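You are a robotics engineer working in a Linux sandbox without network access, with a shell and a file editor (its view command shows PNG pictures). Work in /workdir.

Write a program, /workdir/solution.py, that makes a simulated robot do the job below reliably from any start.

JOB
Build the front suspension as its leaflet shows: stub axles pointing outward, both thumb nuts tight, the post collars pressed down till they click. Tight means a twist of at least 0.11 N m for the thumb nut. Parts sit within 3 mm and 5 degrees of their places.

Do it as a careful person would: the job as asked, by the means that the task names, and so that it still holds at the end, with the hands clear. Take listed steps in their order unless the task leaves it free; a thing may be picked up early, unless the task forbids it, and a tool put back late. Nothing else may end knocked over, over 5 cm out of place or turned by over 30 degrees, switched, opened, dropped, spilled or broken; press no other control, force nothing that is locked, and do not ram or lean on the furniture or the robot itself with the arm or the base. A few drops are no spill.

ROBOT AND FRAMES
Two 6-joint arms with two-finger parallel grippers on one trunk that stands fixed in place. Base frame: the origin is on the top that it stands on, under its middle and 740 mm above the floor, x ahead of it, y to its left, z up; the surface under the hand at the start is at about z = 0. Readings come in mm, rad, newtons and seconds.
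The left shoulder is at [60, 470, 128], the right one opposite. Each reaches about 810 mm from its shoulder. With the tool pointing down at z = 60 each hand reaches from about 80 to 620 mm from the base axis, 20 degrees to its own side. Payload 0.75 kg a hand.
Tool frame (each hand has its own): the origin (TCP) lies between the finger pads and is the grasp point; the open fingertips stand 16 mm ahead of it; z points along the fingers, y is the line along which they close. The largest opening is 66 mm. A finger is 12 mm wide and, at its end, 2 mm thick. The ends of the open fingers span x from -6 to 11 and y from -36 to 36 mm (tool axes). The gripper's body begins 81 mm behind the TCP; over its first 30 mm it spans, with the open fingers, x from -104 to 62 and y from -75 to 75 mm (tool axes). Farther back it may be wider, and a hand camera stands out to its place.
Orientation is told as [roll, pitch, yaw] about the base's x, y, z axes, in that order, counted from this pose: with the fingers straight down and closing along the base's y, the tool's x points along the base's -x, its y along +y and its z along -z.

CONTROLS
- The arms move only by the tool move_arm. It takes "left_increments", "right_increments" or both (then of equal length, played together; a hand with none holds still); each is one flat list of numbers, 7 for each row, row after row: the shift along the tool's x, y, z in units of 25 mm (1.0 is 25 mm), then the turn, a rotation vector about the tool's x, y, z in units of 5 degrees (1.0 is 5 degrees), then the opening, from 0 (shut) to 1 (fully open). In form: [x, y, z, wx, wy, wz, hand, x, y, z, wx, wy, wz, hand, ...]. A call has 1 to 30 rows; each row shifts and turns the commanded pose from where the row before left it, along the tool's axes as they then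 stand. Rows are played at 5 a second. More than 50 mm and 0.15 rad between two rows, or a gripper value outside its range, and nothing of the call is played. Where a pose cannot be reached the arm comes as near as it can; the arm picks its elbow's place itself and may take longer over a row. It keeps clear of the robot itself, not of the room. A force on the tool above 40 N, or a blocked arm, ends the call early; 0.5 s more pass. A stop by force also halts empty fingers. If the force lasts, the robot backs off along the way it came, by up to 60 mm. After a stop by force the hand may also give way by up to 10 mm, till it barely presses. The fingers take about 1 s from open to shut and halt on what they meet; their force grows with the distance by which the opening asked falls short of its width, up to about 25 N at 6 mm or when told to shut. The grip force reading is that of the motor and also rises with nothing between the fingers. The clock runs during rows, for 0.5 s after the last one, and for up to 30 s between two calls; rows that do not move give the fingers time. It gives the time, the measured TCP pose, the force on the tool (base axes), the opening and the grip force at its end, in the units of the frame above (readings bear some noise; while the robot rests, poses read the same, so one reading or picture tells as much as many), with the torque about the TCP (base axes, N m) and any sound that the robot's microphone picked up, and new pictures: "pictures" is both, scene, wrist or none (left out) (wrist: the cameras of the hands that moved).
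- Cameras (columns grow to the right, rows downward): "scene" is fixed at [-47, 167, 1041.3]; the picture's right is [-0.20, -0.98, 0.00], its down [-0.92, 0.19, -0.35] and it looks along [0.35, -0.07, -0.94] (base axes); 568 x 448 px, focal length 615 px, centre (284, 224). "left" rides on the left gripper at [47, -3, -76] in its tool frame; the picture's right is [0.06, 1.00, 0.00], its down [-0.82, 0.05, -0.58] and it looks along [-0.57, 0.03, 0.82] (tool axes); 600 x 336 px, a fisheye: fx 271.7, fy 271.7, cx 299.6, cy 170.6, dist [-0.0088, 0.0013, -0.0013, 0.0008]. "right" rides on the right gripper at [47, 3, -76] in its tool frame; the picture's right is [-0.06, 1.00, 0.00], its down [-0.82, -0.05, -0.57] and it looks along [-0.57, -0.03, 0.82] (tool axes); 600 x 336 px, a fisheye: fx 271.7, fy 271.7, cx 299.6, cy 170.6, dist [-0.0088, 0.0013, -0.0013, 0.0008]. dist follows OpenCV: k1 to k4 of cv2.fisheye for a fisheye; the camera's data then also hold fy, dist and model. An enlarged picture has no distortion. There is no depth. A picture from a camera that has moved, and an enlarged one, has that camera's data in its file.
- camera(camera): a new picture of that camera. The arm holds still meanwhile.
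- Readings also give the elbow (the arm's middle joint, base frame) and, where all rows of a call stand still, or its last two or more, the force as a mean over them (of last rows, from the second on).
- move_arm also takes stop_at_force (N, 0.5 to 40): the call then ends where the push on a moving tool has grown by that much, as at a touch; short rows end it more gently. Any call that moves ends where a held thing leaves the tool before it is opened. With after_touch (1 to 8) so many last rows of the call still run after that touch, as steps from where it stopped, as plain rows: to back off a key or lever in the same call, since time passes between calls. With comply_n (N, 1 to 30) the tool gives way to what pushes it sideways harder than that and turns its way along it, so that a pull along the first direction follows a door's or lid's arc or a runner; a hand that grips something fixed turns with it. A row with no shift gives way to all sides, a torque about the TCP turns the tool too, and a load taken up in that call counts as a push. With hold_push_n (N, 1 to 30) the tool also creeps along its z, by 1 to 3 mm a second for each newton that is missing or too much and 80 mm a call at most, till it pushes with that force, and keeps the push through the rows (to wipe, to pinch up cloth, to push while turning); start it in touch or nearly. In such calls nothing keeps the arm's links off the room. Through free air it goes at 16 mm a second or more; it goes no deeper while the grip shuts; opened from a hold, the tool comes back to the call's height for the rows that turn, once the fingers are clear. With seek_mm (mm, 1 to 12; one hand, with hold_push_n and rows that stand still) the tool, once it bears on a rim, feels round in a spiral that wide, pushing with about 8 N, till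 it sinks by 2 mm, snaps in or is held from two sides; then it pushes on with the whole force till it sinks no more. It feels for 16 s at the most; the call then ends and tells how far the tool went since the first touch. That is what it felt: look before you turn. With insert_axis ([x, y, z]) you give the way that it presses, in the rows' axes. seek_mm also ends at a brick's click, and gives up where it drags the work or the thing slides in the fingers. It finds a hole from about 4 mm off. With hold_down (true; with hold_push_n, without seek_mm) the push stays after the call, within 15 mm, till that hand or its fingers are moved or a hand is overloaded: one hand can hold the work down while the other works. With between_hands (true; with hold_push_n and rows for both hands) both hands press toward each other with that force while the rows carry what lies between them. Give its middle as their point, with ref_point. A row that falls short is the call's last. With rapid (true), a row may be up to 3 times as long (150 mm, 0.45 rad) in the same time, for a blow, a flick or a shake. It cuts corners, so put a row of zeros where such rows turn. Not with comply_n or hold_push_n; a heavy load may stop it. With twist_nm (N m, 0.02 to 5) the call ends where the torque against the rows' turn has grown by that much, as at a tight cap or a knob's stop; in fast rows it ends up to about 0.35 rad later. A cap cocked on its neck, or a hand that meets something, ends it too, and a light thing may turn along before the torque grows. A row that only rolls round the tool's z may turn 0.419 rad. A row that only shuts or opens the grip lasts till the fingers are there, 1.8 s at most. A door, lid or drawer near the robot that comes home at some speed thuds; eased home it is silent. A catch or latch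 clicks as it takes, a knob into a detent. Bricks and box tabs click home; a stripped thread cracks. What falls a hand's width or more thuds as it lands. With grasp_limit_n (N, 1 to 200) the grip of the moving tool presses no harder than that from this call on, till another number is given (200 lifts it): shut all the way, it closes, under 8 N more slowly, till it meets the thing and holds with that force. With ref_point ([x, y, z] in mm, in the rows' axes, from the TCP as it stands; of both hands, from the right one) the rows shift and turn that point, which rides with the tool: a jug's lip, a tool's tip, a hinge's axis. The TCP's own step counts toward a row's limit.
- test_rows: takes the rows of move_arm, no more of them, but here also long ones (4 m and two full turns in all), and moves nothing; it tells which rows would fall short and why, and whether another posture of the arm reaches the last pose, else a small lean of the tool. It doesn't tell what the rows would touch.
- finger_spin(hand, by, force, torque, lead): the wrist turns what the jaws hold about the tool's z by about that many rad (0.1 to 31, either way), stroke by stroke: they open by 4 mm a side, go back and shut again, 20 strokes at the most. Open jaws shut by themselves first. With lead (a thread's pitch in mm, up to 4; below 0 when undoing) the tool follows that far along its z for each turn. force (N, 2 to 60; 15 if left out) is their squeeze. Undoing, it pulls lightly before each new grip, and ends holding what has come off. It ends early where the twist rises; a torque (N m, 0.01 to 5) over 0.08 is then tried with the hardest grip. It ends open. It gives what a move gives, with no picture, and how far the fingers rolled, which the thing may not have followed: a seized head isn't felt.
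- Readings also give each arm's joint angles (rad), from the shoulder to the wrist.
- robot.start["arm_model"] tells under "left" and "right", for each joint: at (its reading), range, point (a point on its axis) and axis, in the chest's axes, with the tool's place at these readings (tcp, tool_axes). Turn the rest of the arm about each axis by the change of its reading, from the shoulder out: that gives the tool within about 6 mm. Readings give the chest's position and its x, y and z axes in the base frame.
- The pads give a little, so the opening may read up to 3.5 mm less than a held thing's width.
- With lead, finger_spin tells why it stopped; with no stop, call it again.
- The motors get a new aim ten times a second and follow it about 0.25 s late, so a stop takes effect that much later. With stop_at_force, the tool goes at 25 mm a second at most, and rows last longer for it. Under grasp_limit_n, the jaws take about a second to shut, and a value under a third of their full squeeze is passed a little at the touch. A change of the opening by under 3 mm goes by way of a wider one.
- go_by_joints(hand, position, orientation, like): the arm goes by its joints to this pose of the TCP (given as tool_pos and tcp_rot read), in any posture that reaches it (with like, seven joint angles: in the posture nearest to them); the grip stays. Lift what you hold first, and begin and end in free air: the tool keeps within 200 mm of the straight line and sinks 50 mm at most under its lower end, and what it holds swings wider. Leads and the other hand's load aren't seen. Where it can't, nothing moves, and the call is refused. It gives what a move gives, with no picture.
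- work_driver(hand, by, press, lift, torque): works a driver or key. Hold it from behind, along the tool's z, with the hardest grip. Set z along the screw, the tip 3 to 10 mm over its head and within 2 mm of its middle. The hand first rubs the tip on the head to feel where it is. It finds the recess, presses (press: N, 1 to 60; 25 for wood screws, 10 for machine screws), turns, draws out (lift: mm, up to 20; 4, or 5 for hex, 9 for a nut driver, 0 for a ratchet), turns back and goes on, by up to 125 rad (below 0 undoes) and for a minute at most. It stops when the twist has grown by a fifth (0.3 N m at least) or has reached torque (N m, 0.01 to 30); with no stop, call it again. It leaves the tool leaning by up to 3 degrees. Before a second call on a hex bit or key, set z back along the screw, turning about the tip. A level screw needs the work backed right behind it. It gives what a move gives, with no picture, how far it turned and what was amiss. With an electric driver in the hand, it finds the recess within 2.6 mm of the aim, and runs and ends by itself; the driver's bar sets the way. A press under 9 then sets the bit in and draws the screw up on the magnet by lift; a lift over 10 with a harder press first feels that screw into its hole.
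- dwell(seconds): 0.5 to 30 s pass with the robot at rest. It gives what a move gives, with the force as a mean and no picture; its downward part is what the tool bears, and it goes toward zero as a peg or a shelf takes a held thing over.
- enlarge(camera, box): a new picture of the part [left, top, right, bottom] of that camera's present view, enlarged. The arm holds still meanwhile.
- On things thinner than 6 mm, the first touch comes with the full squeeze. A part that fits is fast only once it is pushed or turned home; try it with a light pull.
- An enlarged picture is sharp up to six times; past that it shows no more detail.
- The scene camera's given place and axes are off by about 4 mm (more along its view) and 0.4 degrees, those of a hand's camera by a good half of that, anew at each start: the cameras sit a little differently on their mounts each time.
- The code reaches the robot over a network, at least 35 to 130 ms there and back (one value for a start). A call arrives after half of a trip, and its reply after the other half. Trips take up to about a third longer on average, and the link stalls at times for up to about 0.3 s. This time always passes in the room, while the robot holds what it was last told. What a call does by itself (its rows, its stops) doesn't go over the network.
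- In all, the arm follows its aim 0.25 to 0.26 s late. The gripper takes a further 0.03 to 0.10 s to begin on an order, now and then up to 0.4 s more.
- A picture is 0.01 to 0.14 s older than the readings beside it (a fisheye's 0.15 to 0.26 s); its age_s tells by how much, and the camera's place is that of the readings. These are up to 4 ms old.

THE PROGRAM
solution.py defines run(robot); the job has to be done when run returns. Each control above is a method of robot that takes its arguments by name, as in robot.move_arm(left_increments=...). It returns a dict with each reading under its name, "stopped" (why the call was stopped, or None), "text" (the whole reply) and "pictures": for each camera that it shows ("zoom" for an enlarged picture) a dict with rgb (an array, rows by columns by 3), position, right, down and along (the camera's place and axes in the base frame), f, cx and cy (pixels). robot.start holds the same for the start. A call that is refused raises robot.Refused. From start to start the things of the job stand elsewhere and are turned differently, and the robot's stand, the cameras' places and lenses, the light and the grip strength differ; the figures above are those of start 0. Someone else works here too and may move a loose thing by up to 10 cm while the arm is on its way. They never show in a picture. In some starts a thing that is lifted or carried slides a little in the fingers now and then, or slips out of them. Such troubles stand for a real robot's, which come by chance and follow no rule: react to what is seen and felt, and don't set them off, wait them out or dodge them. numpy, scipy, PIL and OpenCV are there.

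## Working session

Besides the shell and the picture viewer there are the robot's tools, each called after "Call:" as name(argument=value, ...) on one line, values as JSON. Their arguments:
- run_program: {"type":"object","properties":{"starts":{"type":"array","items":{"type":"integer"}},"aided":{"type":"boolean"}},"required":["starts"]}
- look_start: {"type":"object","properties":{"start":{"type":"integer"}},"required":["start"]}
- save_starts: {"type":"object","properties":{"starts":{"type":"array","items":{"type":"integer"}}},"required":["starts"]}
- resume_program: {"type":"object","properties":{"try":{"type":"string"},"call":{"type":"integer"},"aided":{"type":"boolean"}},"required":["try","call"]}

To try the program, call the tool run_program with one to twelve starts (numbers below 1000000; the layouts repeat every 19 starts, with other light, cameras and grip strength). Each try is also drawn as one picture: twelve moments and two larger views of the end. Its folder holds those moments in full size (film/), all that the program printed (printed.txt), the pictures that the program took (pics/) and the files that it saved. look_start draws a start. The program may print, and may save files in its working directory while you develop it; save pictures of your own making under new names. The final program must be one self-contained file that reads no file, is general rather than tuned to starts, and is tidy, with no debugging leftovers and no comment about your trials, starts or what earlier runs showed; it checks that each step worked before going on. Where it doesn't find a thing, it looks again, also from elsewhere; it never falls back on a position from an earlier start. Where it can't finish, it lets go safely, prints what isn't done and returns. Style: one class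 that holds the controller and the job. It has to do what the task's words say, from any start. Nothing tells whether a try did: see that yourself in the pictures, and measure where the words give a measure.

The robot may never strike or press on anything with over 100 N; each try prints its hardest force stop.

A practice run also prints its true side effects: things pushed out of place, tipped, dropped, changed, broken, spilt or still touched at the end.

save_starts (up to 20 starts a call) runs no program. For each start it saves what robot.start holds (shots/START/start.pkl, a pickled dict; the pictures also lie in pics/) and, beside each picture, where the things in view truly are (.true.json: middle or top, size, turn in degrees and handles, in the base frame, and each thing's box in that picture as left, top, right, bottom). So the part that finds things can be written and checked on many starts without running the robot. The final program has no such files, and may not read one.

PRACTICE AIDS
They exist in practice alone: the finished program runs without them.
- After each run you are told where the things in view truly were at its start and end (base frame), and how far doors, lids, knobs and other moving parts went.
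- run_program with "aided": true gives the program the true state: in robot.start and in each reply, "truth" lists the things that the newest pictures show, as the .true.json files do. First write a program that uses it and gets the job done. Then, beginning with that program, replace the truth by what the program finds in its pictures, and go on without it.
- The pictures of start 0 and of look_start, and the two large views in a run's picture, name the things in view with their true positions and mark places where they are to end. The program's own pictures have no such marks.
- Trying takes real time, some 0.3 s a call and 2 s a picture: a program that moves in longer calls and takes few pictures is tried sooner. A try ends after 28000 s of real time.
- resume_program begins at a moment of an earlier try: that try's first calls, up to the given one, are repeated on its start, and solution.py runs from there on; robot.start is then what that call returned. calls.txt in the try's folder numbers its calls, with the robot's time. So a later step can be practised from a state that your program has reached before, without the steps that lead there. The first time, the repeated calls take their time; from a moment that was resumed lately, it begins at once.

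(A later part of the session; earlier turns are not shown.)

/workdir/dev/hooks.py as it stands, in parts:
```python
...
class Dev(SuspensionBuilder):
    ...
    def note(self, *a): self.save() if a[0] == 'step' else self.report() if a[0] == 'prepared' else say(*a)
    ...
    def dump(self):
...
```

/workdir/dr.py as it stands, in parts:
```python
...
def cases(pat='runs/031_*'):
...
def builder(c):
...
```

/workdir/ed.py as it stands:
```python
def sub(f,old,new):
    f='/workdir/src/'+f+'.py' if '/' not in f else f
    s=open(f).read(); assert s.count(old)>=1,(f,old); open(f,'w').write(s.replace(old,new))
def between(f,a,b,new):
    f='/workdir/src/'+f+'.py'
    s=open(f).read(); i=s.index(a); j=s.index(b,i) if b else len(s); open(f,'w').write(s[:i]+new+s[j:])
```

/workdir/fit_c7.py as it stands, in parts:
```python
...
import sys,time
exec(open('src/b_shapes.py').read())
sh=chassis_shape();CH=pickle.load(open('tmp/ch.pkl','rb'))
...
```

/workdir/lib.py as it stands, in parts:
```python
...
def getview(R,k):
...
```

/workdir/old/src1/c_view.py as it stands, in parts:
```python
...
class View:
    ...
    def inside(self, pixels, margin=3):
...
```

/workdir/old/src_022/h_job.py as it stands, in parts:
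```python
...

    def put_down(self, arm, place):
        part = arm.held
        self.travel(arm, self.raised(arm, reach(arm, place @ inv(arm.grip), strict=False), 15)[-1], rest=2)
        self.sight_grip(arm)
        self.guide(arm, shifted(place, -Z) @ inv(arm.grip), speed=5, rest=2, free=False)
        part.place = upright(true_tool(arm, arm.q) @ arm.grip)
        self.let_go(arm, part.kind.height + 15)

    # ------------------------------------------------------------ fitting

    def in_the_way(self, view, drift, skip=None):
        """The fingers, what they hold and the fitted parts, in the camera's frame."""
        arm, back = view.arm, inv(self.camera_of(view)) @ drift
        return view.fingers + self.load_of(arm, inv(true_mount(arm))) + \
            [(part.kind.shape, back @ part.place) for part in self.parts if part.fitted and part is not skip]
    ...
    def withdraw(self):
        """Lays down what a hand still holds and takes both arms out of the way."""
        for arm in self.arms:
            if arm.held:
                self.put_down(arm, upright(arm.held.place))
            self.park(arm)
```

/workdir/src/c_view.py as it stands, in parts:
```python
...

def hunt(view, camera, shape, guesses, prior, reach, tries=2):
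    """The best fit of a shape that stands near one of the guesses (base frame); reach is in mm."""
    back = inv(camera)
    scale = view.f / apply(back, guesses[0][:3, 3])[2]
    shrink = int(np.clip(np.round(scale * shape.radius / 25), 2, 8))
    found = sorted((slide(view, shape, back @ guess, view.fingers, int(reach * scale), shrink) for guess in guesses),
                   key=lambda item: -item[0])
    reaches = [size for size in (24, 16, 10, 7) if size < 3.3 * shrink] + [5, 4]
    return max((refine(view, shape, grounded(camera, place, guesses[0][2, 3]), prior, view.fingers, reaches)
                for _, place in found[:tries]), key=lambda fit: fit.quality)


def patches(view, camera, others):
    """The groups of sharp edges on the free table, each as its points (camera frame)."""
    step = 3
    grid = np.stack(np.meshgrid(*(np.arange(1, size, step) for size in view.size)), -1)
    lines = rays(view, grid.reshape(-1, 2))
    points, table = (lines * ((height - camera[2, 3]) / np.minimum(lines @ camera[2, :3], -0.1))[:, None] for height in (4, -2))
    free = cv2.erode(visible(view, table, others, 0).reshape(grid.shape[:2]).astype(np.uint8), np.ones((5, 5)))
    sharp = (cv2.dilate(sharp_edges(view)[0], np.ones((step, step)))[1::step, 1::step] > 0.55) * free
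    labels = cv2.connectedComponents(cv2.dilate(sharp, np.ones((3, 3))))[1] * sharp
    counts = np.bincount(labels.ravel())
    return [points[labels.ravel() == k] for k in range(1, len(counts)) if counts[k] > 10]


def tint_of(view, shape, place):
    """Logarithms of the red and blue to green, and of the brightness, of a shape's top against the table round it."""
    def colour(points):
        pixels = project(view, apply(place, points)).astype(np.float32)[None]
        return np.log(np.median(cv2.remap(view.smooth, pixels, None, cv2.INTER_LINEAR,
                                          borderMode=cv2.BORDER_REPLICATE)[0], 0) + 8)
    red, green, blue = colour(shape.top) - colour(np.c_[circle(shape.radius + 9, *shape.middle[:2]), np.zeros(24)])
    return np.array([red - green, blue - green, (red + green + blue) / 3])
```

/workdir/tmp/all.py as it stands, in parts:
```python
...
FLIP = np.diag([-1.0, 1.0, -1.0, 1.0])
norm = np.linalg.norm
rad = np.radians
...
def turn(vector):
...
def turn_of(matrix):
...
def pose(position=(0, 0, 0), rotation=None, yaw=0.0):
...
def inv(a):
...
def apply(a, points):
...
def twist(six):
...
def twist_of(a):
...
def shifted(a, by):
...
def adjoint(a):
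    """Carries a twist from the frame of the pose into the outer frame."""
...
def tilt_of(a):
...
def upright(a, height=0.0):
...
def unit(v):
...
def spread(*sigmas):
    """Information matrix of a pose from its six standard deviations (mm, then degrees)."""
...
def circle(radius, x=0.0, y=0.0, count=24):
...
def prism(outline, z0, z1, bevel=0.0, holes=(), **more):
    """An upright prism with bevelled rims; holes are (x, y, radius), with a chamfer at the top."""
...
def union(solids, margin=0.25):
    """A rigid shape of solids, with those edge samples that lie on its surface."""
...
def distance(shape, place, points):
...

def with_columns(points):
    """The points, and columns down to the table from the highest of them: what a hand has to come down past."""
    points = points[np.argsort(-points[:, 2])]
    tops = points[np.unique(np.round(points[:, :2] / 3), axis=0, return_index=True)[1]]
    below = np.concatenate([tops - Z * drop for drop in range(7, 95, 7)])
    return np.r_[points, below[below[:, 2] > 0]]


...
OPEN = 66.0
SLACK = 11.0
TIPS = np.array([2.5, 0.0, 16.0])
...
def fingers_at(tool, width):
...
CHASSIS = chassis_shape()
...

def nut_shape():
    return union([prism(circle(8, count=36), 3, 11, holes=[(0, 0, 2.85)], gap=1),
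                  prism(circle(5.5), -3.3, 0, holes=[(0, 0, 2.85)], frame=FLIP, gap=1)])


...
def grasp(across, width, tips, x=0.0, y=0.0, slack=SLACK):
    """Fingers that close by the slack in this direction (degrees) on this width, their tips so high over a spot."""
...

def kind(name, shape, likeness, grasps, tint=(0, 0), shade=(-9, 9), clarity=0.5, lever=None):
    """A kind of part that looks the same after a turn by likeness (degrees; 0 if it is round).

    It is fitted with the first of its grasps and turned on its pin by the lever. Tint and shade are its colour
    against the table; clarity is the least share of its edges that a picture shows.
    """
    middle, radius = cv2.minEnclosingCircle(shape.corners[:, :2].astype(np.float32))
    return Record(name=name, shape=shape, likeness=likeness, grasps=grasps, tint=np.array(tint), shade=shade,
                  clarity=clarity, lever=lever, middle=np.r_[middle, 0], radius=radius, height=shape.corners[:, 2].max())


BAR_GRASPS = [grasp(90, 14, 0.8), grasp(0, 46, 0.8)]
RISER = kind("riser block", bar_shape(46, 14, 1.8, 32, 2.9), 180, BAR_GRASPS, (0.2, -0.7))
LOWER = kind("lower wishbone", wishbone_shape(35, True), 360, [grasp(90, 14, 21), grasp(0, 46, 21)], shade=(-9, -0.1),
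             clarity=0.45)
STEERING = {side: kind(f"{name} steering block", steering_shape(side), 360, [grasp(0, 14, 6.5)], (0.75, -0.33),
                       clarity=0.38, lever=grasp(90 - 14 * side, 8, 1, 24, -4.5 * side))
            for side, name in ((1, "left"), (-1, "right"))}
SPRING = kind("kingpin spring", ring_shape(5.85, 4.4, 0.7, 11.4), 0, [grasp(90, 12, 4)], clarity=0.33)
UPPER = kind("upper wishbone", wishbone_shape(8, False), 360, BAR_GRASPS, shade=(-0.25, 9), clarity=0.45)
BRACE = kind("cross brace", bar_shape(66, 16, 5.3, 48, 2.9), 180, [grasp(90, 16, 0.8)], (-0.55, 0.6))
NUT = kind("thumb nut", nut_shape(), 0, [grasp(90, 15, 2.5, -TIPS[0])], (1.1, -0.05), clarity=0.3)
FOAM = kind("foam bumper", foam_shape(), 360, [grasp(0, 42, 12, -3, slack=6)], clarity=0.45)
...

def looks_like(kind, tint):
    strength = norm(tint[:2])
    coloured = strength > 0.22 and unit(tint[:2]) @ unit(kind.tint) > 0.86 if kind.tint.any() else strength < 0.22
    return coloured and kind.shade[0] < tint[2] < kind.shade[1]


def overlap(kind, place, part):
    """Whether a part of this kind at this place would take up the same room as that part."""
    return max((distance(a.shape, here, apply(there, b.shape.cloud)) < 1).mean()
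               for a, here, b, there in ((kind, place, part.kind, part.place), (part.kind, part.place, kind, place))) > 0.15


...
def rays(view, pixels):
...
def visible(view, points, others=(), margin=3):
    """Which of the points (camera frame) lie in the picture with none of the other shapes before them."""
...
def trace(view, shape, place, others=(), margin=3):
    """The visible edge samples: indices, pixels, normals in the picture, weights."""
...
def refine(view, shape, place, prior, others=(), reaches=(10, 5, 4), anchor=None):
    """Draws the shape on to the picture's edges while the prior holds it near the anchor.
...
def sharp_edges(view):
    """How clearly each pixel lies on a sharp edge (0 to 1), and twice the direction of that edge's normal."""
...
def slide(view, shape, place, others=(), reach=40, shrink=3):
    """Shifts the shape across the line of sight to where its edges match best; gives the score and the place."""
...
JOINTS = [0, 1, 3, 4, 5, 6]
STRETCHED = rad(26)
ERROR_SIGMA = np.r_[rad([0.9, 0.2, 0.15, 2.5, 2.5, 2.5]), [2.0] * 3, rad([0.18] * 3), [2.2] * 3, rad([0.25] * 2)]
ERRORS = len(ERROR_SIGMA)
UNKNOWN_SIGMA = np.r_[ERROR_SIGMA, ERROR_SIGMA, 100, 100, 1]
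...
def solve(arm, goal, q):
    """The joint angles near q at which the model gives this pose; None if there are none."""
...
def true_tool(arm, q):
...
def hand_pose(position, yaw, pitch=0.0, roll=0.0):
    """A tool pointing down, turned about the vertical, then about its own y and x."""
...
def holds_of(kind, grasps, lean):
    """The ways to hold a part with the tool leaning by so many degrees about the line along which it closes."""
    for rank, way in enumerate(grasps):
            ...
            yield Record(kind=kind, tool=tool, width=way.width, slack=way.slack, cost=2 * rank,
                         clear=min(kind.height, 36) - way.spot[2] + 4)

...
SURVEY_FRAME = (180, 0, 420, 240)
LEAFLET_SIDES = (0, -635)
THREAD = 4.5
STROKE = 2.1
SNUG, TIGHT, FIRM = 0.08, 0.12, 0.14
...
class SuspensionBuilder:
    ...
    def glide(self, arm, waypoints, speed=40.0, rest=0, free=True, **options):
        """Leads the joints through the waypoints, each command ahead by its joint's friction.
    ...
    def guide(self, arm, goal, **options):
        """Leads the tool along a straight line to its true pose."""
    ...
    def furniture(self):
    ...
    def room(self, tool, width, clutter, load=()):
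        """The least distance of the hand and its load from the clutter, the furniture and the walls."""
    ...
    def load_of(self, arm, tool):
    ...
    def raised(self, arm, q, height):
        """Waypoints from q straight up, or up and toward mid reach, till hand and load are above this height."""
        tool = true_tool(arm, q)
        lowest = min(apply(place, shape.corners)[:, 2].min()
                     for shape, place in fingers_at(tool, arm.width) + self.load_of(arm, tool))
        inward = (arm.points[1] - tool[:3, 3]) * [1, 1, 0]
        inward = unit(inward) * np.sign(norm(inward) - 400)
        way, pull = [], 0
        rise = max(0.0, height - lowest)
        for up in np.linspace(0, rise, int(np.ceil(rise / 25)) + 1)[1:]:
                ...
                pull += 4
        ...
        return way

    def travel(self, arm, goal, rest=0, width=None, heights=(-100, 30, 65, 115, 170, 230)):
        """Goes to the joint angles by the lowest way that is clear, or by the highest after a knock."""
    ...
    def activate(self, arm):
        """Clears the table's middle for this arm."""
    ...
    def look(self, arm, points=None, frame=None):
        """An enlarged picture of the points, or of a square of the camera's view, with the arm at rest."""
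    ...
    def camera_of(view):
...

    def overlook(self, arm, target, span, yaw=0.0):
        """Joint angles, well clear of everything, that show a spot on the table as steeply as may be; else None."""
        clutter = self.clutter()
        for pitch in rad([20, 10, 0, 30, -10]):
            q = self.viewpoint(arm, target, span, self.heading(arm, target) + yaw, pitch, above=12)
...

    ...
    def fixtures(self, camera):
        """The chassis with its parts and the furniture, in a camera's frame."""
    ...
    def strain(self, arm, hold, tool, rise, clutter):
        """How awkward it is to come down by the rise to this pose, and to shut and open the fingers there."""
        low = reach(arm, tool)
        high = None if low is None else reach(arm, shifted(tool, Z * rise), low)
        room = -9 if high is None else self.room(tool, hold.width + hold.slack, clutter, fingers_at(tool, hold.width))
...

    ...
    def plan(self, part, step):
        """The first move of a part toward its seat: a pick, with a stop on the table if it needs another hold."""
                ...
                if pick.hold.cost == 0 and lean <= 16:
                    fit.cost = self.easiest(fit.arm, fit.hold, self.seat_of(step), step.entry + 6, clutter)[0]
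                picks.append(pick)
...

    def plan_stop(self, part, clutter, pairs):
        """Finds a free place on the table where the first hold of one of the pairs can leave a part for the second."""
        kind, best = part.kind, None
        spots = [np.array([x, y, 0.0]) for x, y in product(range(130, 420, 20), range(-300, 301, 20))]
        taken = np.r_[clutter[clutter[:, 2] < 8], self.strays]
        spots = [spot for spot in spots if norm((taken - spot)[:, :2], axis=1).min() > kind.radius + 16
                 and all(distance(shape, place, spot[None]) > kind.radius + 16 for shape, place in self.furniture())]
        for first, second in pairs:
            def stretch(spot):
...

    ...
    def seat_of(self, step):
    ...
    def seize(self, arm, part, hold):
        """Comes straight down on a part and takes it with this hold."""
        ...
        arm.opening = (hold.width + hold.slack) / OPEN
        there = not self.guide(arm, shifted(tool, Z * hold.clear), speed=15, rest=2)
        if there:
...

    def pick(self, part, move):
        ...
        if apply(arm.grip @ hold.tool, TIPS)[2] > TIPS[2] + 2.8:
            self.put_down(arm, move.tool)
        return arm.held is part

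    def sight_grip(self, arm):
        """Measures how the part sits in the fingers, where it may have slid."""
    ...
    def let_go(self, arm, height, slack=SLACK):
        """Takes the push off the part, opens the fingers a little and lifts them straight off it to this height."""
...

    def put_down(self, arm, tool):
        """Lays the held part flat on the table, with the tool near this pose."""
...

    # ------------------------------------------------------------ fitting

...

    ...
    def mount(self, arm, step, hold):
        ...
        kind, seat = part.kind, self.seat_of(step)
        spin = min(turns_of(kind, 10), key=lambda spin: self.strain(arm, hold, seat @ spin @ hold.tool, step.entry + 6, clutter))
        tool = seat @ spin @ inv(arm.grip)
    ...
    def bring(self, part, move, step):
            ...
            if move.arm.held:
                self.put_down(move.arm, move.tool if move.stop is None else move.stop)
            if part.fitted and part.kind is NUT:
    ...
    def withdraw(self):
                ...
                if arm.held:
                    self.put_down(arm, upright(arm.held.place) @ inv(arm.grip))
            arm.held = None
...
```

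View /workdir/tmp/a.png

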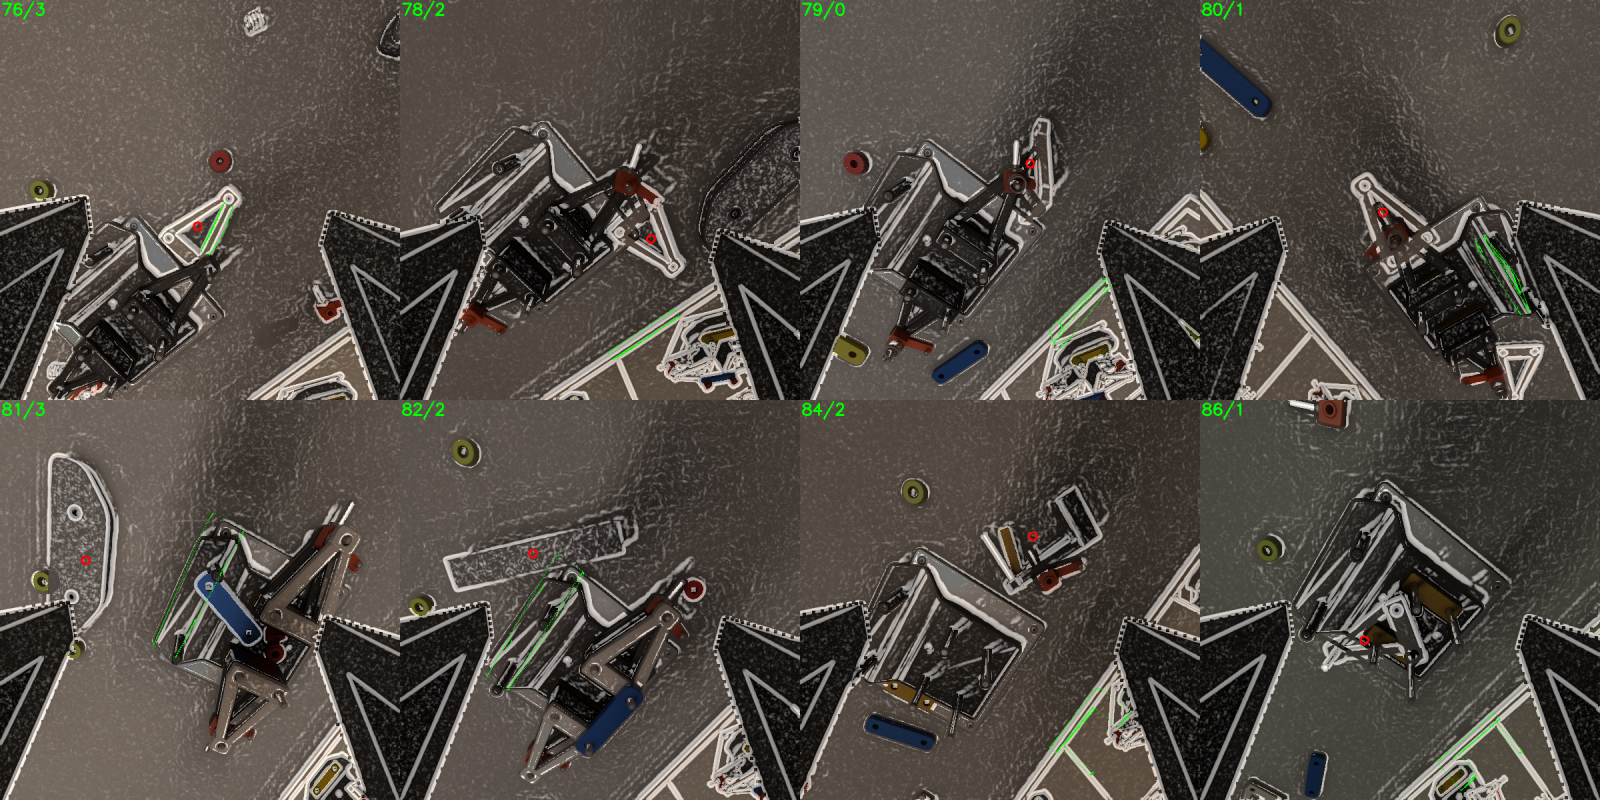

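```bash
cd /workdir; cat > loc.py <<'E'
from dr import *
import sys,time
REV={'riser block','kingpin spring','upper wishbone','cross brace','foam bumper','bumper plate','post collar'}
COILS=union([prism(circle(5.8,count=36),0.7,11.4,0,[(0,0,4.4)],gap=1,weight=0.6)]+[prism(circle(5.9,count=36),z-0.65,z+0.65,gap=1,blocks=False) for z in (1.3,4.4,7.6,10.7)])
def attitudes_of(kind):
    for tilt in rad(np.arange(0, 91 if kind.name in REV else 181, 22.5)):
        count = max(1, round(kind.likeness / 22.5 * np.sin(tilt)))
        for way in np.arange(count) * rad(kind.likeness) / count:
            yield turn(tilt * turn(Z * way) @ X)
def single_out(view, kind, others, screens):
    strength, direction = sharp_edges(view)
    grid = np.stack(np.meshgrid(*(np.arange(1, size, 3) for size in view.size)), -1)
    lines = rays(view, grid.reshape(-1, 2)); cam=view.camera
    table = lines * ((-2 - cam[2, 3]) / np.minimum(lines @ cam[2, :3], -0.1))[:, None]
    keep = cv2.resize(visible(view, table, screens, 0).reshape(grid.shape[:2]).astype(np.uint8), view.size.tolist(), interpolation=cv2.INTER_NEAREST)
    for k, (shape, place) in enumerate(others):
        pixels = np.round(trace(view, shape, place, others[:k] + others[k + 1:])[1]).astype(int)
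        keep[pixels[:, 1], pixels[:, 0]] = 0
    keep = cv2.erode(keep, np.ones((5, 5)))
    logs = np.log(view.smooth + 8); logs = logs - np.median(logs, (0, 1))
    tint = logs[..., [0, 2]] - logs[..., 1:2]; s = norm(tint, axis=-1)
    own = (s > 0.22) & (unit(tint) @ unit(kind.tint) > 0.86) if kind.tint.any() else s < 0.22
    keep = keep * cv2.dilate(own.astype(np.uint8), np.ones((5, 5)))
    view.maps = {"sharp": (strength * keep, direction)}
def locate(B, kind, views, target, reach=120, log=None):
    shape = COILS if kind is SPRING and os.environ.get('COILS') else kind.shape
    known=[(CHASSIS, B.chassis)] + [(p.kind.shape, p.place) for p in B.parts if p.place is not None]
    for v in views:
        v.others = v.fingers + [(s, inv(v.camera) @ p) for s, p in known]
        single_out(v, kind, v.others, v.fingers + [(s, inv(v.camera) @ p) for s, p in B.furniture()])
    out=[]
    for k in range(min(3,len(views))):
        out += from_view(kind, shape, views[k:] + views[:k], target, reach, known)
        out.sort(key=lambda o: -o[0])
        if out and out[0][0] > 0.55: break
    return out, (k,0)
def from_view(kind, shape, views, target, reach, known):
    first = views[0]; back = inv(first.camera)
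    scale = first.f / apply(back, target)[2]
    shrink = int(np.clip(np.round(scale * shape.radius / 18), 2, 8))
    step = 9 if kind.likeness else 15
    found=[]
    for att in attitudes_of(kind):
        found += sorted((slide(first, shape, back @ pose(target, turn(Z * yaw) @ att) @ pose(-shape.middle), (), int(reach * scale), shrink)
             for yaw in rad(np.arange(0, 360, step))), key=lambda f: -f[0])[:3 if kind.likeness else 12]
    reaches = [size for size in (24, 16, 10, 7) if size < 3.3 * shrink] + [5, 4]
    centre = adjoint(pose(-shape.middle))
    loose = centre.T @ spread(10, 10, 10, 15, 15, 15) @ centre
    fits = [refine(first, shape, place, loose, first.fingers, reaches) for sc, place in found]
    fits.sort(key=lambda f: -f.quality * np.sqrt(f.count) * slide(first, shape, f.place, first.fingers, shrink, shrink)[0])
    out = []; done = []
    for fit in fits:
        place = first.camera @ fit.place
        if any(distance(shape, p, apply(place, shape.corners)).max() < 2.5 for p in done) and kind.likeness: continue
        done.append(place)
        if len(done) > 14: break
        ray = apply(place, shape.middle) - first.camera[:3, 3]; ray /= ray[2]
        low = apply(place, shape.corners)[:, 2].min()
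        def sc(p): return sum(slide(v, shape, inv(v.camera) @ p, v.fingers, 2 * shrink, shrink)[0] for v in views[1:])
        place = max((shifted(place, ray * (h - low)) for h in range(0, 60, 5)), key=sc)
        for r in reaches + [4]:
            F = [refine(v, shape, inv(v.camera) @ place, loose / len(views), v.others if r < 7 else v.fingers, (r,)) for v in views]
            pull = sum(f.information @ twist_of(inv(place) @ v.camera @ f.place) for f, v in zip(F, views))
            place = place @ twist(np.linalg.solve(sum(f.information for f in F), pull))
        F = [refine(v, shape, inv(v.camera) @ place, centre.T @ spread(.3, .3, .3, .5, .5, .5) @ centre, v.others, (4,)) for v in views]
        full = sum(trace(v, shape, inv(v.camera) @ place, (), -999)[3].sum() for v in views)
        cnt = sum(f.count for f in F)
        q = sum(f.quality * f.count for f in F) / (0.7 * cnt + 0.3 * full)
        pts=apply(place,shape.cloud); gap=min(pts[:,2].min(),min(distance(s,p,pts).min() for s,p in known))
        out.append((q, place, cnt / full, gap, sc(place)/(len(views)-1)))
    return out
if __name__=='__main__':
    res={}
    for n,c in enumerate(sorted(cases(),key=lambda c:c.kind.name)):
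        if n%2!=int(sys.argv[1]) or np.hypot(*(c.at-c.d['held'][:3,3])[:2])>125 or len(c.d['views'])<3: continue
        if sys.argv[2:] and not any(a in c.kind.name or a==c.name for a in sys.argv[2:]): continue
        B=builder(c); V=[getview(c.R,k) for k in c.d['views']]; t0=time.time()
        out,t=locate(B,c.kind,V,np.r_[apply(c.d['held'],c.kind.middle)[:2],15])
        mid=lambda o:apply(o[1],c.kind.shape.middle)
        f=lambda o:'%.2f d%3.0f t%3.0f v%.1f g%4.1f s%.2f'%(o[0],norm(mid(o)-c.at),np.degrees(tilt_of(o[1])),*o[2:])
        o2=[o for o in out if norm(mid(o)-mid(out[0]))>4 or abs(o[1][:3,2]@out[0][1][:3,2])<0.9]
        print('%-12s %s %3d'%(c.kind.name[:12],c.name,c.t['tilt']),' | '.join(f(o) for o in out[:1]+o2[:1]),'%d %.0f'%(t[0],time.time()-t0),flush=True)
        res[c.name]=out; pickle.dump(res,open('tmp/loc%s.pkl'%sys.argv[1],'wb'))
E
export OMP_NUM_THREADS=1 COILS=1; A="81/3 82/2 84/2 86/1 76/3 78/2 79/0 80/1 spring nut"; (timeout 560 python loc.py 0 $A > tmp/l0.txt 2>&1 & timeout 560 python loc.py 1 $A > tmp/l1.txt 2>&1; wait); sort tmp/l0.txt tmp/l1.txt
```

```text
foam bumper  81/3 180 0.71 d  5 t  0 v0.9 g-1.6 s0.71 | 0.20 d 91 t 87 v0.9 g-7.6 s0.34 0 15
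foam bumper  82/2  90 0.58 d  3 t 91 v1.0 g-1.2 s0.68 | 0.39 d  9 t 88 v1.0 g-1.3 s0.59 1 31
kingpin spri 76/2  90 0.41 d 10 t 75 v0.8 g-2.6 s0.31 | 0.39 d 10 t 75 v0.7 g-1.5 s0.30 2 21
kingpin spri 77/2  90 0.38 d  5 t 92 v1.0 g-1.3 s0.44 | 0.31 d  7 t  5 v1.0 g-2.4 s0.35 2 21
kingpin spri 77/3  90 0.40 d  4 t 88 v1.0 g-1.8 s0.41 | 0.28 d  2 t 35 v1.0 g-1.9 s0.29 2 18
kingpin spri 78/1 180 0.43 d  6 t 23 v0.8 g-0.4 s0.40 | 0.32 d  6 t 31 v0.8 g 0.5 s0.35 2 20
kingpin spri 86/3  90 0.39 d  4 t 87 v1.0 g-0.2 s0.45 | 0.32 d  2 t 66 v1.0 g-1.4 s0.43 2 18
kingpin spri 87/4   0 0.46 d  7 t 14 v1.0 g 0.9 s0.58 | 0.42 d  7 t 24 v1.0 g 1.9 s0.51 2 16
lower wishbo 84/2  90 0.63 d  1 t 91 v1.0 g-1.1 s0.63 | 0.28 d205 t 63 v0.8 g-4.4 s0.38 0 45
lower wishbo 86/1  12 0.65 d  4 t 12 v0.9 g 0.0 s0.51 | 0.37 d 37 t165 v0.7 g-7.8 s0.39 0 43
thumb nut    79/3  90 0.53 d  6 t 87 v1.0 g 0.5 s0.52 | 0.35 d  8 t 18 v1.0 g-1.6 s0.46 2 23
thumb nut    79/4   0 0.64 d  8 t  3 v1.0 g-1.2 s0.62 0 8
thumb nut    80/3  88 0.55 d  7 t 89 v0.8 g 0.1 s0.46 | 0.25 d104 t 91 v0.4 g-2.0 s0.13 0 8
thumb nut    80/4 180 0.30 d 60 t 90 v0.5 g-5.0 s0.04 | 0.28 d158 t101 v0.4 g-7.8 s0.31 2 20
thumb nut    81/1 180 0.51 d  4 t179 v0.4 g 0.4 s0.27 | 0.31 d  6 t112 v0.6 g-1.0 s0.20 2 22
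thumb nut    81/2  56 0.49 d  4 t 56 v0.6 g 0.2 s0.25 | 0.46 d 15 t180 v0.3 g 0.5 s0.08 2 21
thumb nut    82/0   0 0.55 d  2 t  8 v0.8 g-0.5 s0.74 | 0.29 d  6 t 90 v0.9 g 3.3 s0.36 2 21
thumb nut    82/1   0 0.67 d  2 t  3 v1.0 g-0.4 s0.42 0 8
upper wishbo 76/3   0 0.74 d  7 t  1 v0.9 g-1.6 s0.68 | 0.26 d 38 t 95 v1.0 g-4.1 s0.26 0 18
upper wishbo 78/2  11 0.62 d  4 t 12 v0.9 g 0.0 s0.63 | 0.38 d  6 t 14 v0.9 g-0.9 s0.56 0 21
upper wishbo 79/0  99 0.63 d  6 t 98 v0.8 g-0.3 s0.52 | 0.32 d117 t 74 v0.7 g-2.8 s0.36 1 49
upper wishbo 80/1  29 0.64 d  6 t 28 v0.9 g-0.6 s0.51 | 0.25 d111 t100 v0.7 g-7.6 s0.32 0 26
```

```bash
cd /workdir; rm -rf old/src_031; cp -r src old/src_031; python - <<'E'
from ed import *
# shapes
sub('b_shapes','''def nut_shape():''','''def coil_shape():
    return union([prism(circle(5.8, count=36), 0.7, 11.4, holes=[(0, 0, 4.4)], gap=1, weight=0.6)]
                 + [prism(circle(5.9, count=36), z, z + 1.3, gap=1, blocks=False) for z in (0.65, 3.75, 6.95, 10.05)])


def nut_shape():''')
between('b_shapes','def kind(','BAR_GRASPS =','''def kind(name, shape, likeness, grasps, tint=(0, 0), shade=(-9, 9), clarity=0.5, lever=None, reversible=True,
         profile=None):
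    """A kind of part that looks the same after a turn by likeness (degrees; 0 if it is round).

    It is fitted with the first of its grasps and turned on its pin by the lever. Tint and shade are its colour
    against the table; clarity is the least share of its edges that a picture shows. A reversible part is the same
    upside down; the profile is its shape as it looks from the side.
    """
    middle, radius = cv2.minEnclosingCircle(shape.corners[:, :2].astype(np.float32))
    return Record(name=name, shape=shape, likeness=likeness, grasps=grasps, tint=np.array(tint), shade=shade,
                  clarity=clarity, lever=lever, reversible=reversible, profile=profile or shape,
                  middle=np.r_[middle, 0], radius=radius, height=shape.corners[:, 2].max())


''')
sub('b_shapes','''shade=(-9, -0.1),
             clarity=0.45)''','''shade=(-9, -0.1),
             clarity=0.45, reversible=False)''')
sub('b_shapes','''lever=grasp(90 - 14 * side, 8, 1, 24, -4.5 * side))''','''lever=grasp(90 - 14 * side, 8, 1, 24, -4.5 * side), reversible=False)''')
sub('b_shapes','''[grasp(90, 12, 4)], clarity=0.33)''','''[grasp(90, 12, 4)], clarity=0.33,
              profile=coil_shape())''')
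sub('b_shapes','''(1.1, -0.05), clarity=0.3)''','''(1.1, -0.05), clarity=0.3,
           reversible=False)''')
between('b_shapes','def looks_like(','def overlap(','''def attitudes_of(kind):
    """Turns that tip a part every way in which it looks different, some 22 degrees apart."""
    for tilt in rad(np.arange(0, 91 if kind.reversible else 181, 22.5)):
        count = max(1, round(kind.likeness / 22.5 * np.sin(tilt)))
        yield from (turn(tilt * turn(Z * way) @ X) for way in np.arange(count) * rad(kind.likeness) / count)


def tipped(kind, place):
    """By what angle a part at this place is off standing upright."""
    return min(tilt_of(place), np.pi - tilt_of(place) if kind.reversible else np.pi)


def has_hue(kind, tint):
    coloured = norm(tint[..., :2], axis=-1) > 0.22
    return coloured & (unit(tint[..., :2]) @ unit(kind.tint) > 0.86) if kind.tint.any() else ~coloured


def looks_like(kind, tint):
    return has_hue(kind, tint) and kind.shade[0] < tint[2] < kind.shade[1]


''')
# pictures
sub('c_view','''    scale = view.f / apply(back, guesses[0][:3, 3])[2]
    shrink = int(np.clip(np.round(scale * shape.radius / 25), 2, 8))
''','''    scale = view.f / apply(back, guesses[0][:3, 3])[2]
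    shrink, reaches = coarseness(scale * shape.radius / 25)
''')
sub('c_view','''    reaches = [size for size in (24, 16, 10, 7) if size < 3.3 * shrink] + [5, 4]
''','')
sub('c_view','''def hunt(''','''def coarseness(pixels):
    """The step of a coarse search about so many pixels wide, and the reaches with which to refine what it finds."""
    shrink = int(np.clip(np.round(pixels), 2, 8))
    return shrink, [size for size in (24, 16, 10, 7) if size < 3.3 * shrink] + [5, 4]


def hunt(''')
between('c_view','def patches(','def tint_of(','''def table_points(view, camera, height):
    """Where the rays of every third pixel come down to this height (camera frame)."""
    lines = rays(view, np.stack(np.meshgrid(*(np.arange(1, size, 3) for size in view.size)), -1))
    return lines * ((height - camera[2, 3]) / np.minimum(lines @ camera[2, :3], -0.1))[..., None]


def uncovered(view, camera, others):
    """Which of every third pixel show the table, well off the other shapes."""
    table = table_points(view, camera, -2)
    shown = visible(view, table.reshape(-1, 3), others, 0).reshape(table.shape[:2])
    return cv2.erode(shown.astype(np.uint8), np.ones((5, 5)))


def patches(view, camera, others):
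    """The groups of sharp edges on the free table, each as its points (camera frame)."""
    sharp = (cv2.dilate(sharp_edges(view)[0], np.ones((3, 3)))[1::3, 1::3] > 0.55) * uncovered(view, camera, others)
    labels = cv2.connectedComponents(cv2.dilate(sharp, np.ones((3, 3))))[1] * sharp
    counts, points = np.bincount(labels.ravel()), table_points(view, camera, 4)
    return [points[labels == k] for k in range(1, len(counts)) if counts[k] > 10]


''')
open('src/c_view.py','w').write(open('src/c_view.py').read().rstrip('\n')+'\n') if False else None
s=open('src/c_view.py').read().rstrip('\n')+'''


def single_out(view, kind, screens):
    """Keeps only those sharp edges that have this kind's hue and lie neither on a screen nor on a known shape."""
    keep = cv2.resize(uncovered(view, view.camera, screens), view.size.tolist(), interpolation=cv2.INTER_NEAREST)
    for k, (shape, place) in enumerate(view.known):
        column, row = np.round(trace(view, shape, place, view.known[:k] + view.known[k + 1:])[1]).astype(int).T
        keep[row, column] = 0
    colour = np.log(view.smooth + 8)
    colour -= np.median(colour, (0, 1))
    hue = has_hue(kind, colour[..., [0, 2]] - colour[..., 1:2]).astype(np.uint8)
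    strength, direction = sharp_edges(view)
    view.maps = {"sharp": (strength * cv2.erode(keep, np.ones((5, 5))) * cv2.dilate(hue, np.ones((5, 5))), direction)}


def about_middle(shape, shift, tilt):
    """Information that holds a shape's middle within so many mm and its attitude within so many degrees."""
    to_middle = adjoint(pose(-shape.middle))
    return to_middle.T @ spread(*[shift] * 3, *[tilt] * 3) @ to_middle


def tumbled(views, kind, target, reach):
    """The likeliest places of a part that lies in any attitude near the target, each with its quality.

    The first picture suggests them; the others tell how far away they are, and how well they fit.
    """
    view, shape, back = views[0], kind.profile, inv(views[0].camera)
    scale = view.f / apply(back, target)[2]
    shrink, reaches = coarseness(scale * shape.radius / 18)

    def match(place, views, pixels):
        return sum(slide(view, shape, inv(view.camera) @ place, view.fingers, pixels, shrink)[0] for view in views)

    fits = []
    for attitude in attitudes_of(kind):
        guesses = [back @ pose(target, turn(Z * yaw) @ attitude) @ pose(-shape.middle)
                   for yaw in rad(np.arange(0, 360, 9 if kind.likeness else 15))]
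        found = sorted((slide(view, shape, guess, (), int(reach * scale), shrink) for guess in guesses),
                       key=lambda item: -item[0])
        fits += [refine(view, shape, place, about_middle(shape, 10, 15), view.fingers, reaches)
                 for _, place in found[:3 if kind.likeness else 12]]
    places = []
    for fit in sorted(fits, key=lambda fit: -fit.quality * fit.count ** 0.5 * match(view.camera @ fit.place, [view], shrink)):
        corners = apply(view.camera @ fit.place, shape.corners)
        if not kind.likeness or all(distance(shape, place, corners).max() > 2.5 for place in places[:14]):
            places.append(view.camera @ fit.place)
    for place in places[:14]:
        ray, lowest = apply(place, shape.middle) - view.camera[:3, 3], apply(place, shape.corners)[:, 2].min()
        along = [shifted(place, ray / ray[2] * (height - lowest)) for height in range(0, 60, 5)]
        yield triangulate(views, shape, max(along, key=lambda place: match(place, views[1:], 2 * shrink)), reaches)


def triangulate(views, shape, place, reaches):
    """Draws a shape on to the edges of several pictures at once; gives the share of them found, and its place."""
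    for reach in [*reaches, 4]:
        fits = [refine(view, shape, inv(view.camera) @ place, about_middle(shape, 20, 30),
                       view.known if reach < 7 else view.fingers, (reach,)) for view in views]
        pull = sum(fit.information @ twist_of(inv(place) @ view.camera @ fit.place) for fit, view in zip(fits, views))
        place = place @ twist(np.linalg.solve(sum(fit.information for fit in fits), pull))
    found = wanted = 1e-6
    for view in views:
        fit = refine(view, shape, inv(view.camera) @ place, about_middle(shape, 0.3, 0.5), view.known, (4,))
        found += fit.quality * fit.count
        wanted += 0.7 * fit.count + 0.3 * trace(view, shape, inv(view.camera) @ place, margin=-999)[3].sum() + 1
    return found / wanted, place


'''
open('src/c_view.py','w').write(s)
# holds
sub('d_arm','''clear=min(kind.height, 36) - way.spot[2] + 4)''','''clear=Z * (min(kind.height, 36) - way.spot[2] + 4))


def pinches_of(kind, place):
    """The ways to pinch one of a part's solids across one of its axes, however the part lies."""
    axes = np.eye(3) if kind.likeness else np.r_[[Z], np.c_[circle(1, count=18)[:9], np.zeros(9)]]
    for axis, side, pitch, (index, solid) in product(axes @ place[:3, :3].T, (1, -1), PITCHES, kind.shape.blocking):
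        size = solid.high - solid.low
        if abs(axis[2]) > 0.6 or size.min() < 4.5 or size.max() < 10:
            continue
        down = unit(axis[2] * axis - Z)
        rotation = place[:3, :3].T @ np.c_[np.cross(side * axis, down), side * axis, down] @ turn(Y * pitch)
        x, y, z = (solid.point @ rotation).T
        for share, deep in product((0.5, 0.2, 0.8)[:3 if np.ptp(x) > 25 else 1], (5, 7, 11, 14)):
            middle = x.min() + share * np.ptp(x)
            column = np.abs(x - middle) < 5
            tips = z[column].min(initial=np.inf) + deep
            pad, finger = y[column & (z < tips - 2)], y[(np.abs(x - middle) < 7 + 0.3 * (tips - z)) & (z < tips + 3)]
            if len(pad) and 4.5 < np.ptp(pad) < 56 and np.ptp(finger) < np.ptp(pad) + 2.5 and tips < z.max() + 2:
                tool = pose(rotation=rotation) @ pose([middle, (pad.min() + pad.max()) / 2, tips] - TIPS)
                off = norm(apply(tool, TIPS) - kind.shape.middle)
                yield Record(kind=kind, tool=tool, width=np.ptp(pad), slack=8, clear=-(deep + 12) * (place @ tool)[:3, 2],
                             cost=off / 30 + 12 / deep + 8 / np.ptp(pad), rest=kind.shape.point[kind.shape.owner != index])


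def layings_of(hold):
    """The tool's attitudes and heights for setting down a part held so, with their cost, the most upright first."""
    layings = []
    for pitch, roll in product(PITCHES[:-1], rad([0, 18, -18, 35, -35])):
        tool = hand_pose((0, 0, 0), 0, pitch, roll)
        tilt = tipped(hold.kind, tool @ inv(hold.tool))
        part = apply(tool @ inv(hold.tool), hold.kind.shape.corners)[:, 2].min()
        fall = max(0, part - lowest(fingers_at(tool, hold.width + SLACK)) + 1)
        layings.append((6 * tilt + 3 * (tilt > rad(25)) + fall / 3 + abs(pitch) + 2 * abs(roll), shifted(tool, Z * (fall - part))))
    return sorted(layings, key=lambda laying: laying[0])''')
sub('d_arm','STRETCHED = rad(26)\n','STRETCHED = rad(26)\nPITCHES = rad([-45, -30, -15, 0, 15, 30, 45])\n')
sub('a_geom','''def with_columns(''','''def lowest(shapes):
    return min(apply(place, shape.corners)[:, 2].min() for shape, place in shapes)


def with_columns(''')
sub('c_view','''        ray, lowest = apply(place, shape.middle) - view.camera[:3, 3], apply(place, shape.corners)[:, 2].min()
        along = [shifted(place, ray / ray[2] * (height - lowest)) for''','''        ray, bottom = apply(place, shape.middle) - view.camera[:3, 3], lowest([(shape, place)])
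        along = [shifted(place, ray / ray[2] * (height - bottom)) for''')
sub('d_arm','''part = apply(tool @ inv(hold.tool), hold.kind.shape.corners)[:, 2].min()''','''part = lowest([(hold.kind.shape, tool @ inv(hold.tool))])''')
sub('e_ctl','''        lowest = min(apply(place, shape.corners)[:, 2].min()
                     for shape, place in fingers_at(tool, arm.width) + self.load_of(arm, tool))
''','')
sub('e_ctl','rise = max(0.0, height - lowest)','rise = max(0.0, height - lowest(fingers_at(tool, arm.width) + self.load_of(arm, tool)))')
sub('e_ctl','''    def overlook(self, arm, target, span, yaw=0.0):
        """Joint angles, well clear of everything, that show a spot on the table as steeply as may be; else None."""
        clutter = self.clutter()
        for pitch in rad([20, 10, 0, 30, -10]):''','''    def overlook(self, arm, target, span, yaw=0.0, pitches=(20, 10, 0, 30, -10)):
        """Joint angles, well clear of everything, that show a spot, by default as steeply as may be; else None."""
        clutter = self.clutter()
        for pitch in rad(pitches):''')
# planning: rise as a vector
sub('g_hold','reach(arm, shifted(tool, Z * rise), low)','reach(arm, shifted(tool, rise), low)')
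sub('g_hold','self.seat_of(step), step.entry + 6, clutter)','self.seat_of(step), Z * (step.entry + 6), clutter)')
sub('h_job','hold.tool, step.entry + 6, clutter)','hold.tool, Z * (step.entry + 6), clutter)')
sub('h_job','shifted(tool, Z * hold.clear)','shifted(tool, hold.clear)')
sub('g_hold','''        spots = [np.array([x, y, 0.0]) for x, y in product(range(130, 420, 20), range(-300, 301, 20))]
        taken = np.r_[clutter[clutter[:, 2] < 8], self.strays]
        spots = [spot for spot in spots if norm((taken - spot)[:, :2], axis=1).min() > kind.radius + 16
                 and all(distance(shape, place, spot[None]) > kind.radius + 16 for shape, place in self.furniture())]
''','''        spots = [spot for spot in SPOTS if self.freedom(spot, clutter) > kind.radius + 16]
''')
sub('g_hold','''    def plan_stop(''','''    def freedom(self, spot, clutter):
        """How far round a spot the table is bare."""
        taken = np.r_[clutter[clutter[:, 2] < 8], self.strays]
        return min(norm((taken - spot)[:, :2], axis=1).min(),
                   *(distance(shape, place, spot[None])[0] for shape, place in self.furniture()))

    def plan_stop(''')
sub('e_ctl','THREAD = 4.5\n','SPOTS = [np.array([x, y, 0.0]) for x, y in product(range(130, 420, 20), range(-300, 301, 20))]\nTHREAD = 4.5\n')
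# putting down at any attitude
between('h_job','    def put_down(','    # ------------------------------------------------------------ fitting','''    def put_down(self, arm, place):
        """Sets the held part down on the table at this place."""
        part = arm.held
        self.travel(arm, self.raised(arm, reach(arm, place @ inv(arm.grip), strict=False), 15)[-1], rest=2)
        self.sight_grip(arm)
        for push in (1, 3):
            self.guide(arm, shifted(place, -Z * push) @ inv(arm.grip), speed=5, rest=2, free=False)
            if (true_tool(arm, arm.q) @ arm.grip)[2, 3] < place[2, 3] + 1.5:
                break
        part.place = upright(true_tool(arm, arm.q) @ arm.grip)
        self.note('put', (true_tool(arm, arm.q) @ arm.grip)[:3, 3])
        self.let_go(arm, apply(place, part.kind.shape.corners)[:, 2].max() + 15)

''')
sub('h_job','self.put_down(arm, move.tool)','self.put_down(arm, upright(move.tool @ arm.grip))')
sub('h_job','self.put_down(move.arm, move.tool if move.stop is None else move.stop)','self.put_down(move.arm, upright((move.tool if move.stop is None else move.stop) @ move.arm.grip))')
sub('h_job','self.put_down(arm, upright(arm.held.place) @ inv(arm.grip))','self.put_down(arm, upright(arm.held.place))')
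open('src/g_rescue.py','w').write('''    # ------------------------------------------------------------ getting back a part that fell

    def gap(self, points):
        """The least distance of the points from the table and from all that stands on it; below zero inside."""
        shapes = self.fixtures(np.eye(4)) + [(part.kind.shape, part.place) for part in self.loose()]
        return min(points[:, 2].min(), *(distance(shape, place, points).min() for shape, place in shapes))

    def locate(self, kind, target):
        """Looks at a spot from several sides; gives the place of a part that lies near it in any attitude, or None."""
        sides = [(0, (20, 10, 30)), (1.2, (-5, 5, -15, 15)), (-1.2, (-5, 5, -15, 15)), (0, (-15, -5, 0))]
        tours = [(arm, [q for side in sides if (q := self.overlook(arm, target, 300, *side)) is not None])
                 for arm in self.arms]
        arm, tour = max(tours, key=lambda item: len(item[1]) - norm(item[0].points[1] - target) / 1000)
        if len(tour) < 2:
            return None
        self.activate(arm)
        views = []
        for q in tour:
            self.travel(arm, q, rest=3, width=OPEN)
            views.append(self.look(arm, frame=SURVEY_FRAME))
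        return self.make_out(kind, target, views)

    def make_out(self, kind, target, views):
        """The place near the target at which a part that rests on something best explains these pictures, or None."""
        known = [(CHASSIS, self.chassis)] + [(part.kind.shape, part.place) for part in self.parts if part.place is not None]
        for view in views:
            view.camera = self.camera_of(view)
            view.known, screens = (view.fingers + [(shape, inv(view.camera) @ place) for shape, place in shapes]
                                   for shapes in (known, self.furniture()))
            single_out(view, kind, screens)
        best = max(kind.clarity, 0.35), None
        for first in range(len(views[:3])):
            for quality, place in tumbled(views[first:] + views[:first], kind, target, 120):
                if quality > best[0] and abs(self.gap(apply(place, kind.shape.cloud))) < 3.5 and not any(
                        overlap(kind, place, part) for part in self.parts if part.kind is kind and part.place is not None):
                    best = quality, place
            self.note('located', kind.name, first, best[0], None if best[1] is None else (apply(best[1], kind.shape.middle), round(np.degrees(tilt_of(best[1])))))
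            if best[0] > 0.55:
                break
        return best[1]

    def plan_righting(self, part, place):
        """A pinch that takes a part from where it fell, and the place at which it can then be set most upright."""
        clutter, cloud = self.clutter(), apply(place, part.kind.shape.cloud)
        moves = []
        for hold in pinches_of(part.kind, place):
            tool, width = place @ hold.tool, hold.width + hold.slack
            fingers = np.concatenate([apply(at, shape.corners) for shape, at in fingers_at(tool, width)])
            if fingers[:, 2].min() < 0.2 or self.gap(fingers) < 0.2:
                continue
            near = np.r_[clutter, apply(place, hold.rest)]
            cost, arm = min(((self.strain(arm, hold, tool, hold.clear, near), arm) for arm in self.arms),
                            key=lambda item: item[0])
            way = [hold.clear / 3, hold.clear * 2 / 3] + [hold.clear + Z * rise for rise in (0, 15, 30, 50)]
            if cost < np.inf and all(self.room(shifted(tool, by), width, near) > 0.8 for by in way):
                snag = sum(max(0, -1 - self.gap(cloud + by)) for by in way)
                tried = sum(norm(turn_of(inv(failed) @ tool)) < 0.4 and norm((failed - tool)[:3, 3]) < 12 for failed in part.failures)
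                layings = layings_of(hold)
                moves.append(Record(arm=arm, hold=hold, tool=tool, layings=layings,
                                    cost=cost / 2 + hold.cost + 2 * snag + 3 * tried + layings[0][0]))
        for move in sorted(moves, key=lambda move: move.cost)[:5]:
            move.stop = self.plan_laying(move, clutter)
            if move.stop is not None:
                return move
        return None

    def plan_laying(self, move, clutter):
        """The tool's pose for setting a pinched part down on bare table, where a hand can lean either way."""
        arm, hold = move.arm, move.hold
        spots = sorted(SPOTS, key=lambda spot: abs(norm((spot - arm.points[1])[:2]) - 400) / 4
                       - min(self.freedom(spot, clutter), hold.kind.radius + 60))
        choices = []
        for (cost, laying), spot, yaw in product(move.layings[:3], spots[:12:3], rad(np.arange(0, 360, 30))):
            tool = pose(yaw=yaw) @ laying
            tool = shifted(tool, (spot - apply(tool @ inv(hold.tool), hold.kind.shape.middle)) * [1, 1, 0])
            cost += self.strain(arm, hold, tool, Z * 20, clutter) / 2
            if cost < np.inf and tipped(hold.kind, tool @ inv(hold.tool)) > rad(70):
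                cost += min(9, self.strain(arm, hold, hand_pose(spot + Z * 16, yaw, PITCHES[0]), Z * 20, clutter)) / 2
            choices.append((cost, tool))
        cost, tool = min(choices, key=lambda choice: choice[0])
        return tool if cost < np.inf else None

    def set_right(self, part, move):
        """Lifts a part from where it fell and sets it down as planned; gives the spot where it then lies."""
        arm, hold = move.arm, move.hold
        self.activate(arm)
        part.failures.append(move.tool)
        with suppress(LookupError):
            self.travel(arm, reach(arm, shifted(move.tool, hold.clear), strict=False), rest=3,
                        width=hold.width + hold.slack, heights=(65, 115, 170))
            self.seize(arm, part, hold)
            self.guide(arm, shifted(move.tool, hold.clear), speed=6, rest=1, free=False)
            self.glide(arm, self.raised(arm, arm.q, 100), speed=12, rest=2)
            self.put_down(arm, move.stop @ inv(hold.tool))
            return apply(move.stop, TIPS)
        spot = true_tool(arm, arm.q)[:3, 3]
        self.note('righting failed', spot)
        self.let_go(arm, 110)
        return spot

    def recover(self, part, step, spot):
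        """Searches outward from a spot for a part that fell, and stands it upright where it can be picked."""
        self.mishap = True
        for _ in range(8):
            part.place = None
            grid = sorted(product((110, 270, 430), range(-340, 440, 155)), key=lambda xy: norm(spot[:2] - xy))
            places = (self.locate(part.kind, np.array([*xy, 15.0])) for xy in [spot[:2], *grid])
            place = next((place for place in places if place is not None), None)
            if place is None:
                return
            spot = apply(place, part.kind.shape.middle)
            if tipped(part.kind, place) < rad(4 if part.kind.likeness else 25) and abs(place[2, 3]) < 2.5:
                part.place, part.clear = upright(pose(spot, place[:3, :3]) @ pose(-part.kind.shape.middle * [1, 1, 0])), False
                if self.plan(part, step):
                    return
            part.place = None
            move = self.plan_righting(part, place)
            self.note('righting', move and (move.arm.side, round(move.cost, 1), round(move.hold.width, 1), round(np.degrees(tilt_of(move.tool @ FLIP))), round(np.degrees(tipped(part.kind, move.stop @ inv(move.hold.tool)))), move.stop[:3, 3]))
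            if move is None:
                return
            part.place = place
            spot = self.set_right(part, move)
        part.place = None

''')
E
cat > rp.py <<'E'
from dr import *
import sys,time
res={}
for n,c in enumerate(sorted(cases(),key=lambda c:c.kind.name)):
    if n%2!=int(sys.argv[1]) or len(c.d['views'])<2: continue
    if sys.argv[2:] and not any(a in c.kind.name or a==c.name for a in sys.argv[2:]): continue
    B=builder(c); V=[getview(c.R,k) for k in c.d['views']]; t0=time.time(); N=[]; B.note=lambda *a:N.append(a)
    place=B.make_out(c.kind,np.r_[apply(c.d['held'],c.kind.middle)[:2],15],V)
    res[c.name]=place; pickle.dump(res,open('tmp/mo%s.pkl'%sys.argv[1],'wb'))
    print('%-12s %s %3d far %3.0f'%(c.kind.name[:12],c.name,c.t['tilt'],np.hypot(*(c.at-c.d['held'][:3,3])[:2])),'q%.2f'%N[-1][3],None if place is None else 'd%3.0f t%3.0f z%.1f'%(norm(apply(place,c.kind.shape.middle)-c.at),np.degrees(tilt_of(place)),place[2,3]),'%.0fs'%(time.time()-t0),flush=True)
E
export OMP_NUM_THREADS=1; (python rp.py 0 > tmp/l0.txt 2>&1 & python rp.py 1 > tmp/l1.txt 2>&1; wait); sort tmp/l0.txt tmp/l1.txt
```

```text
Still running in the background as job /tmp/bash_jobs.1000/4f5d6f59cebb (pid 8927).
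```

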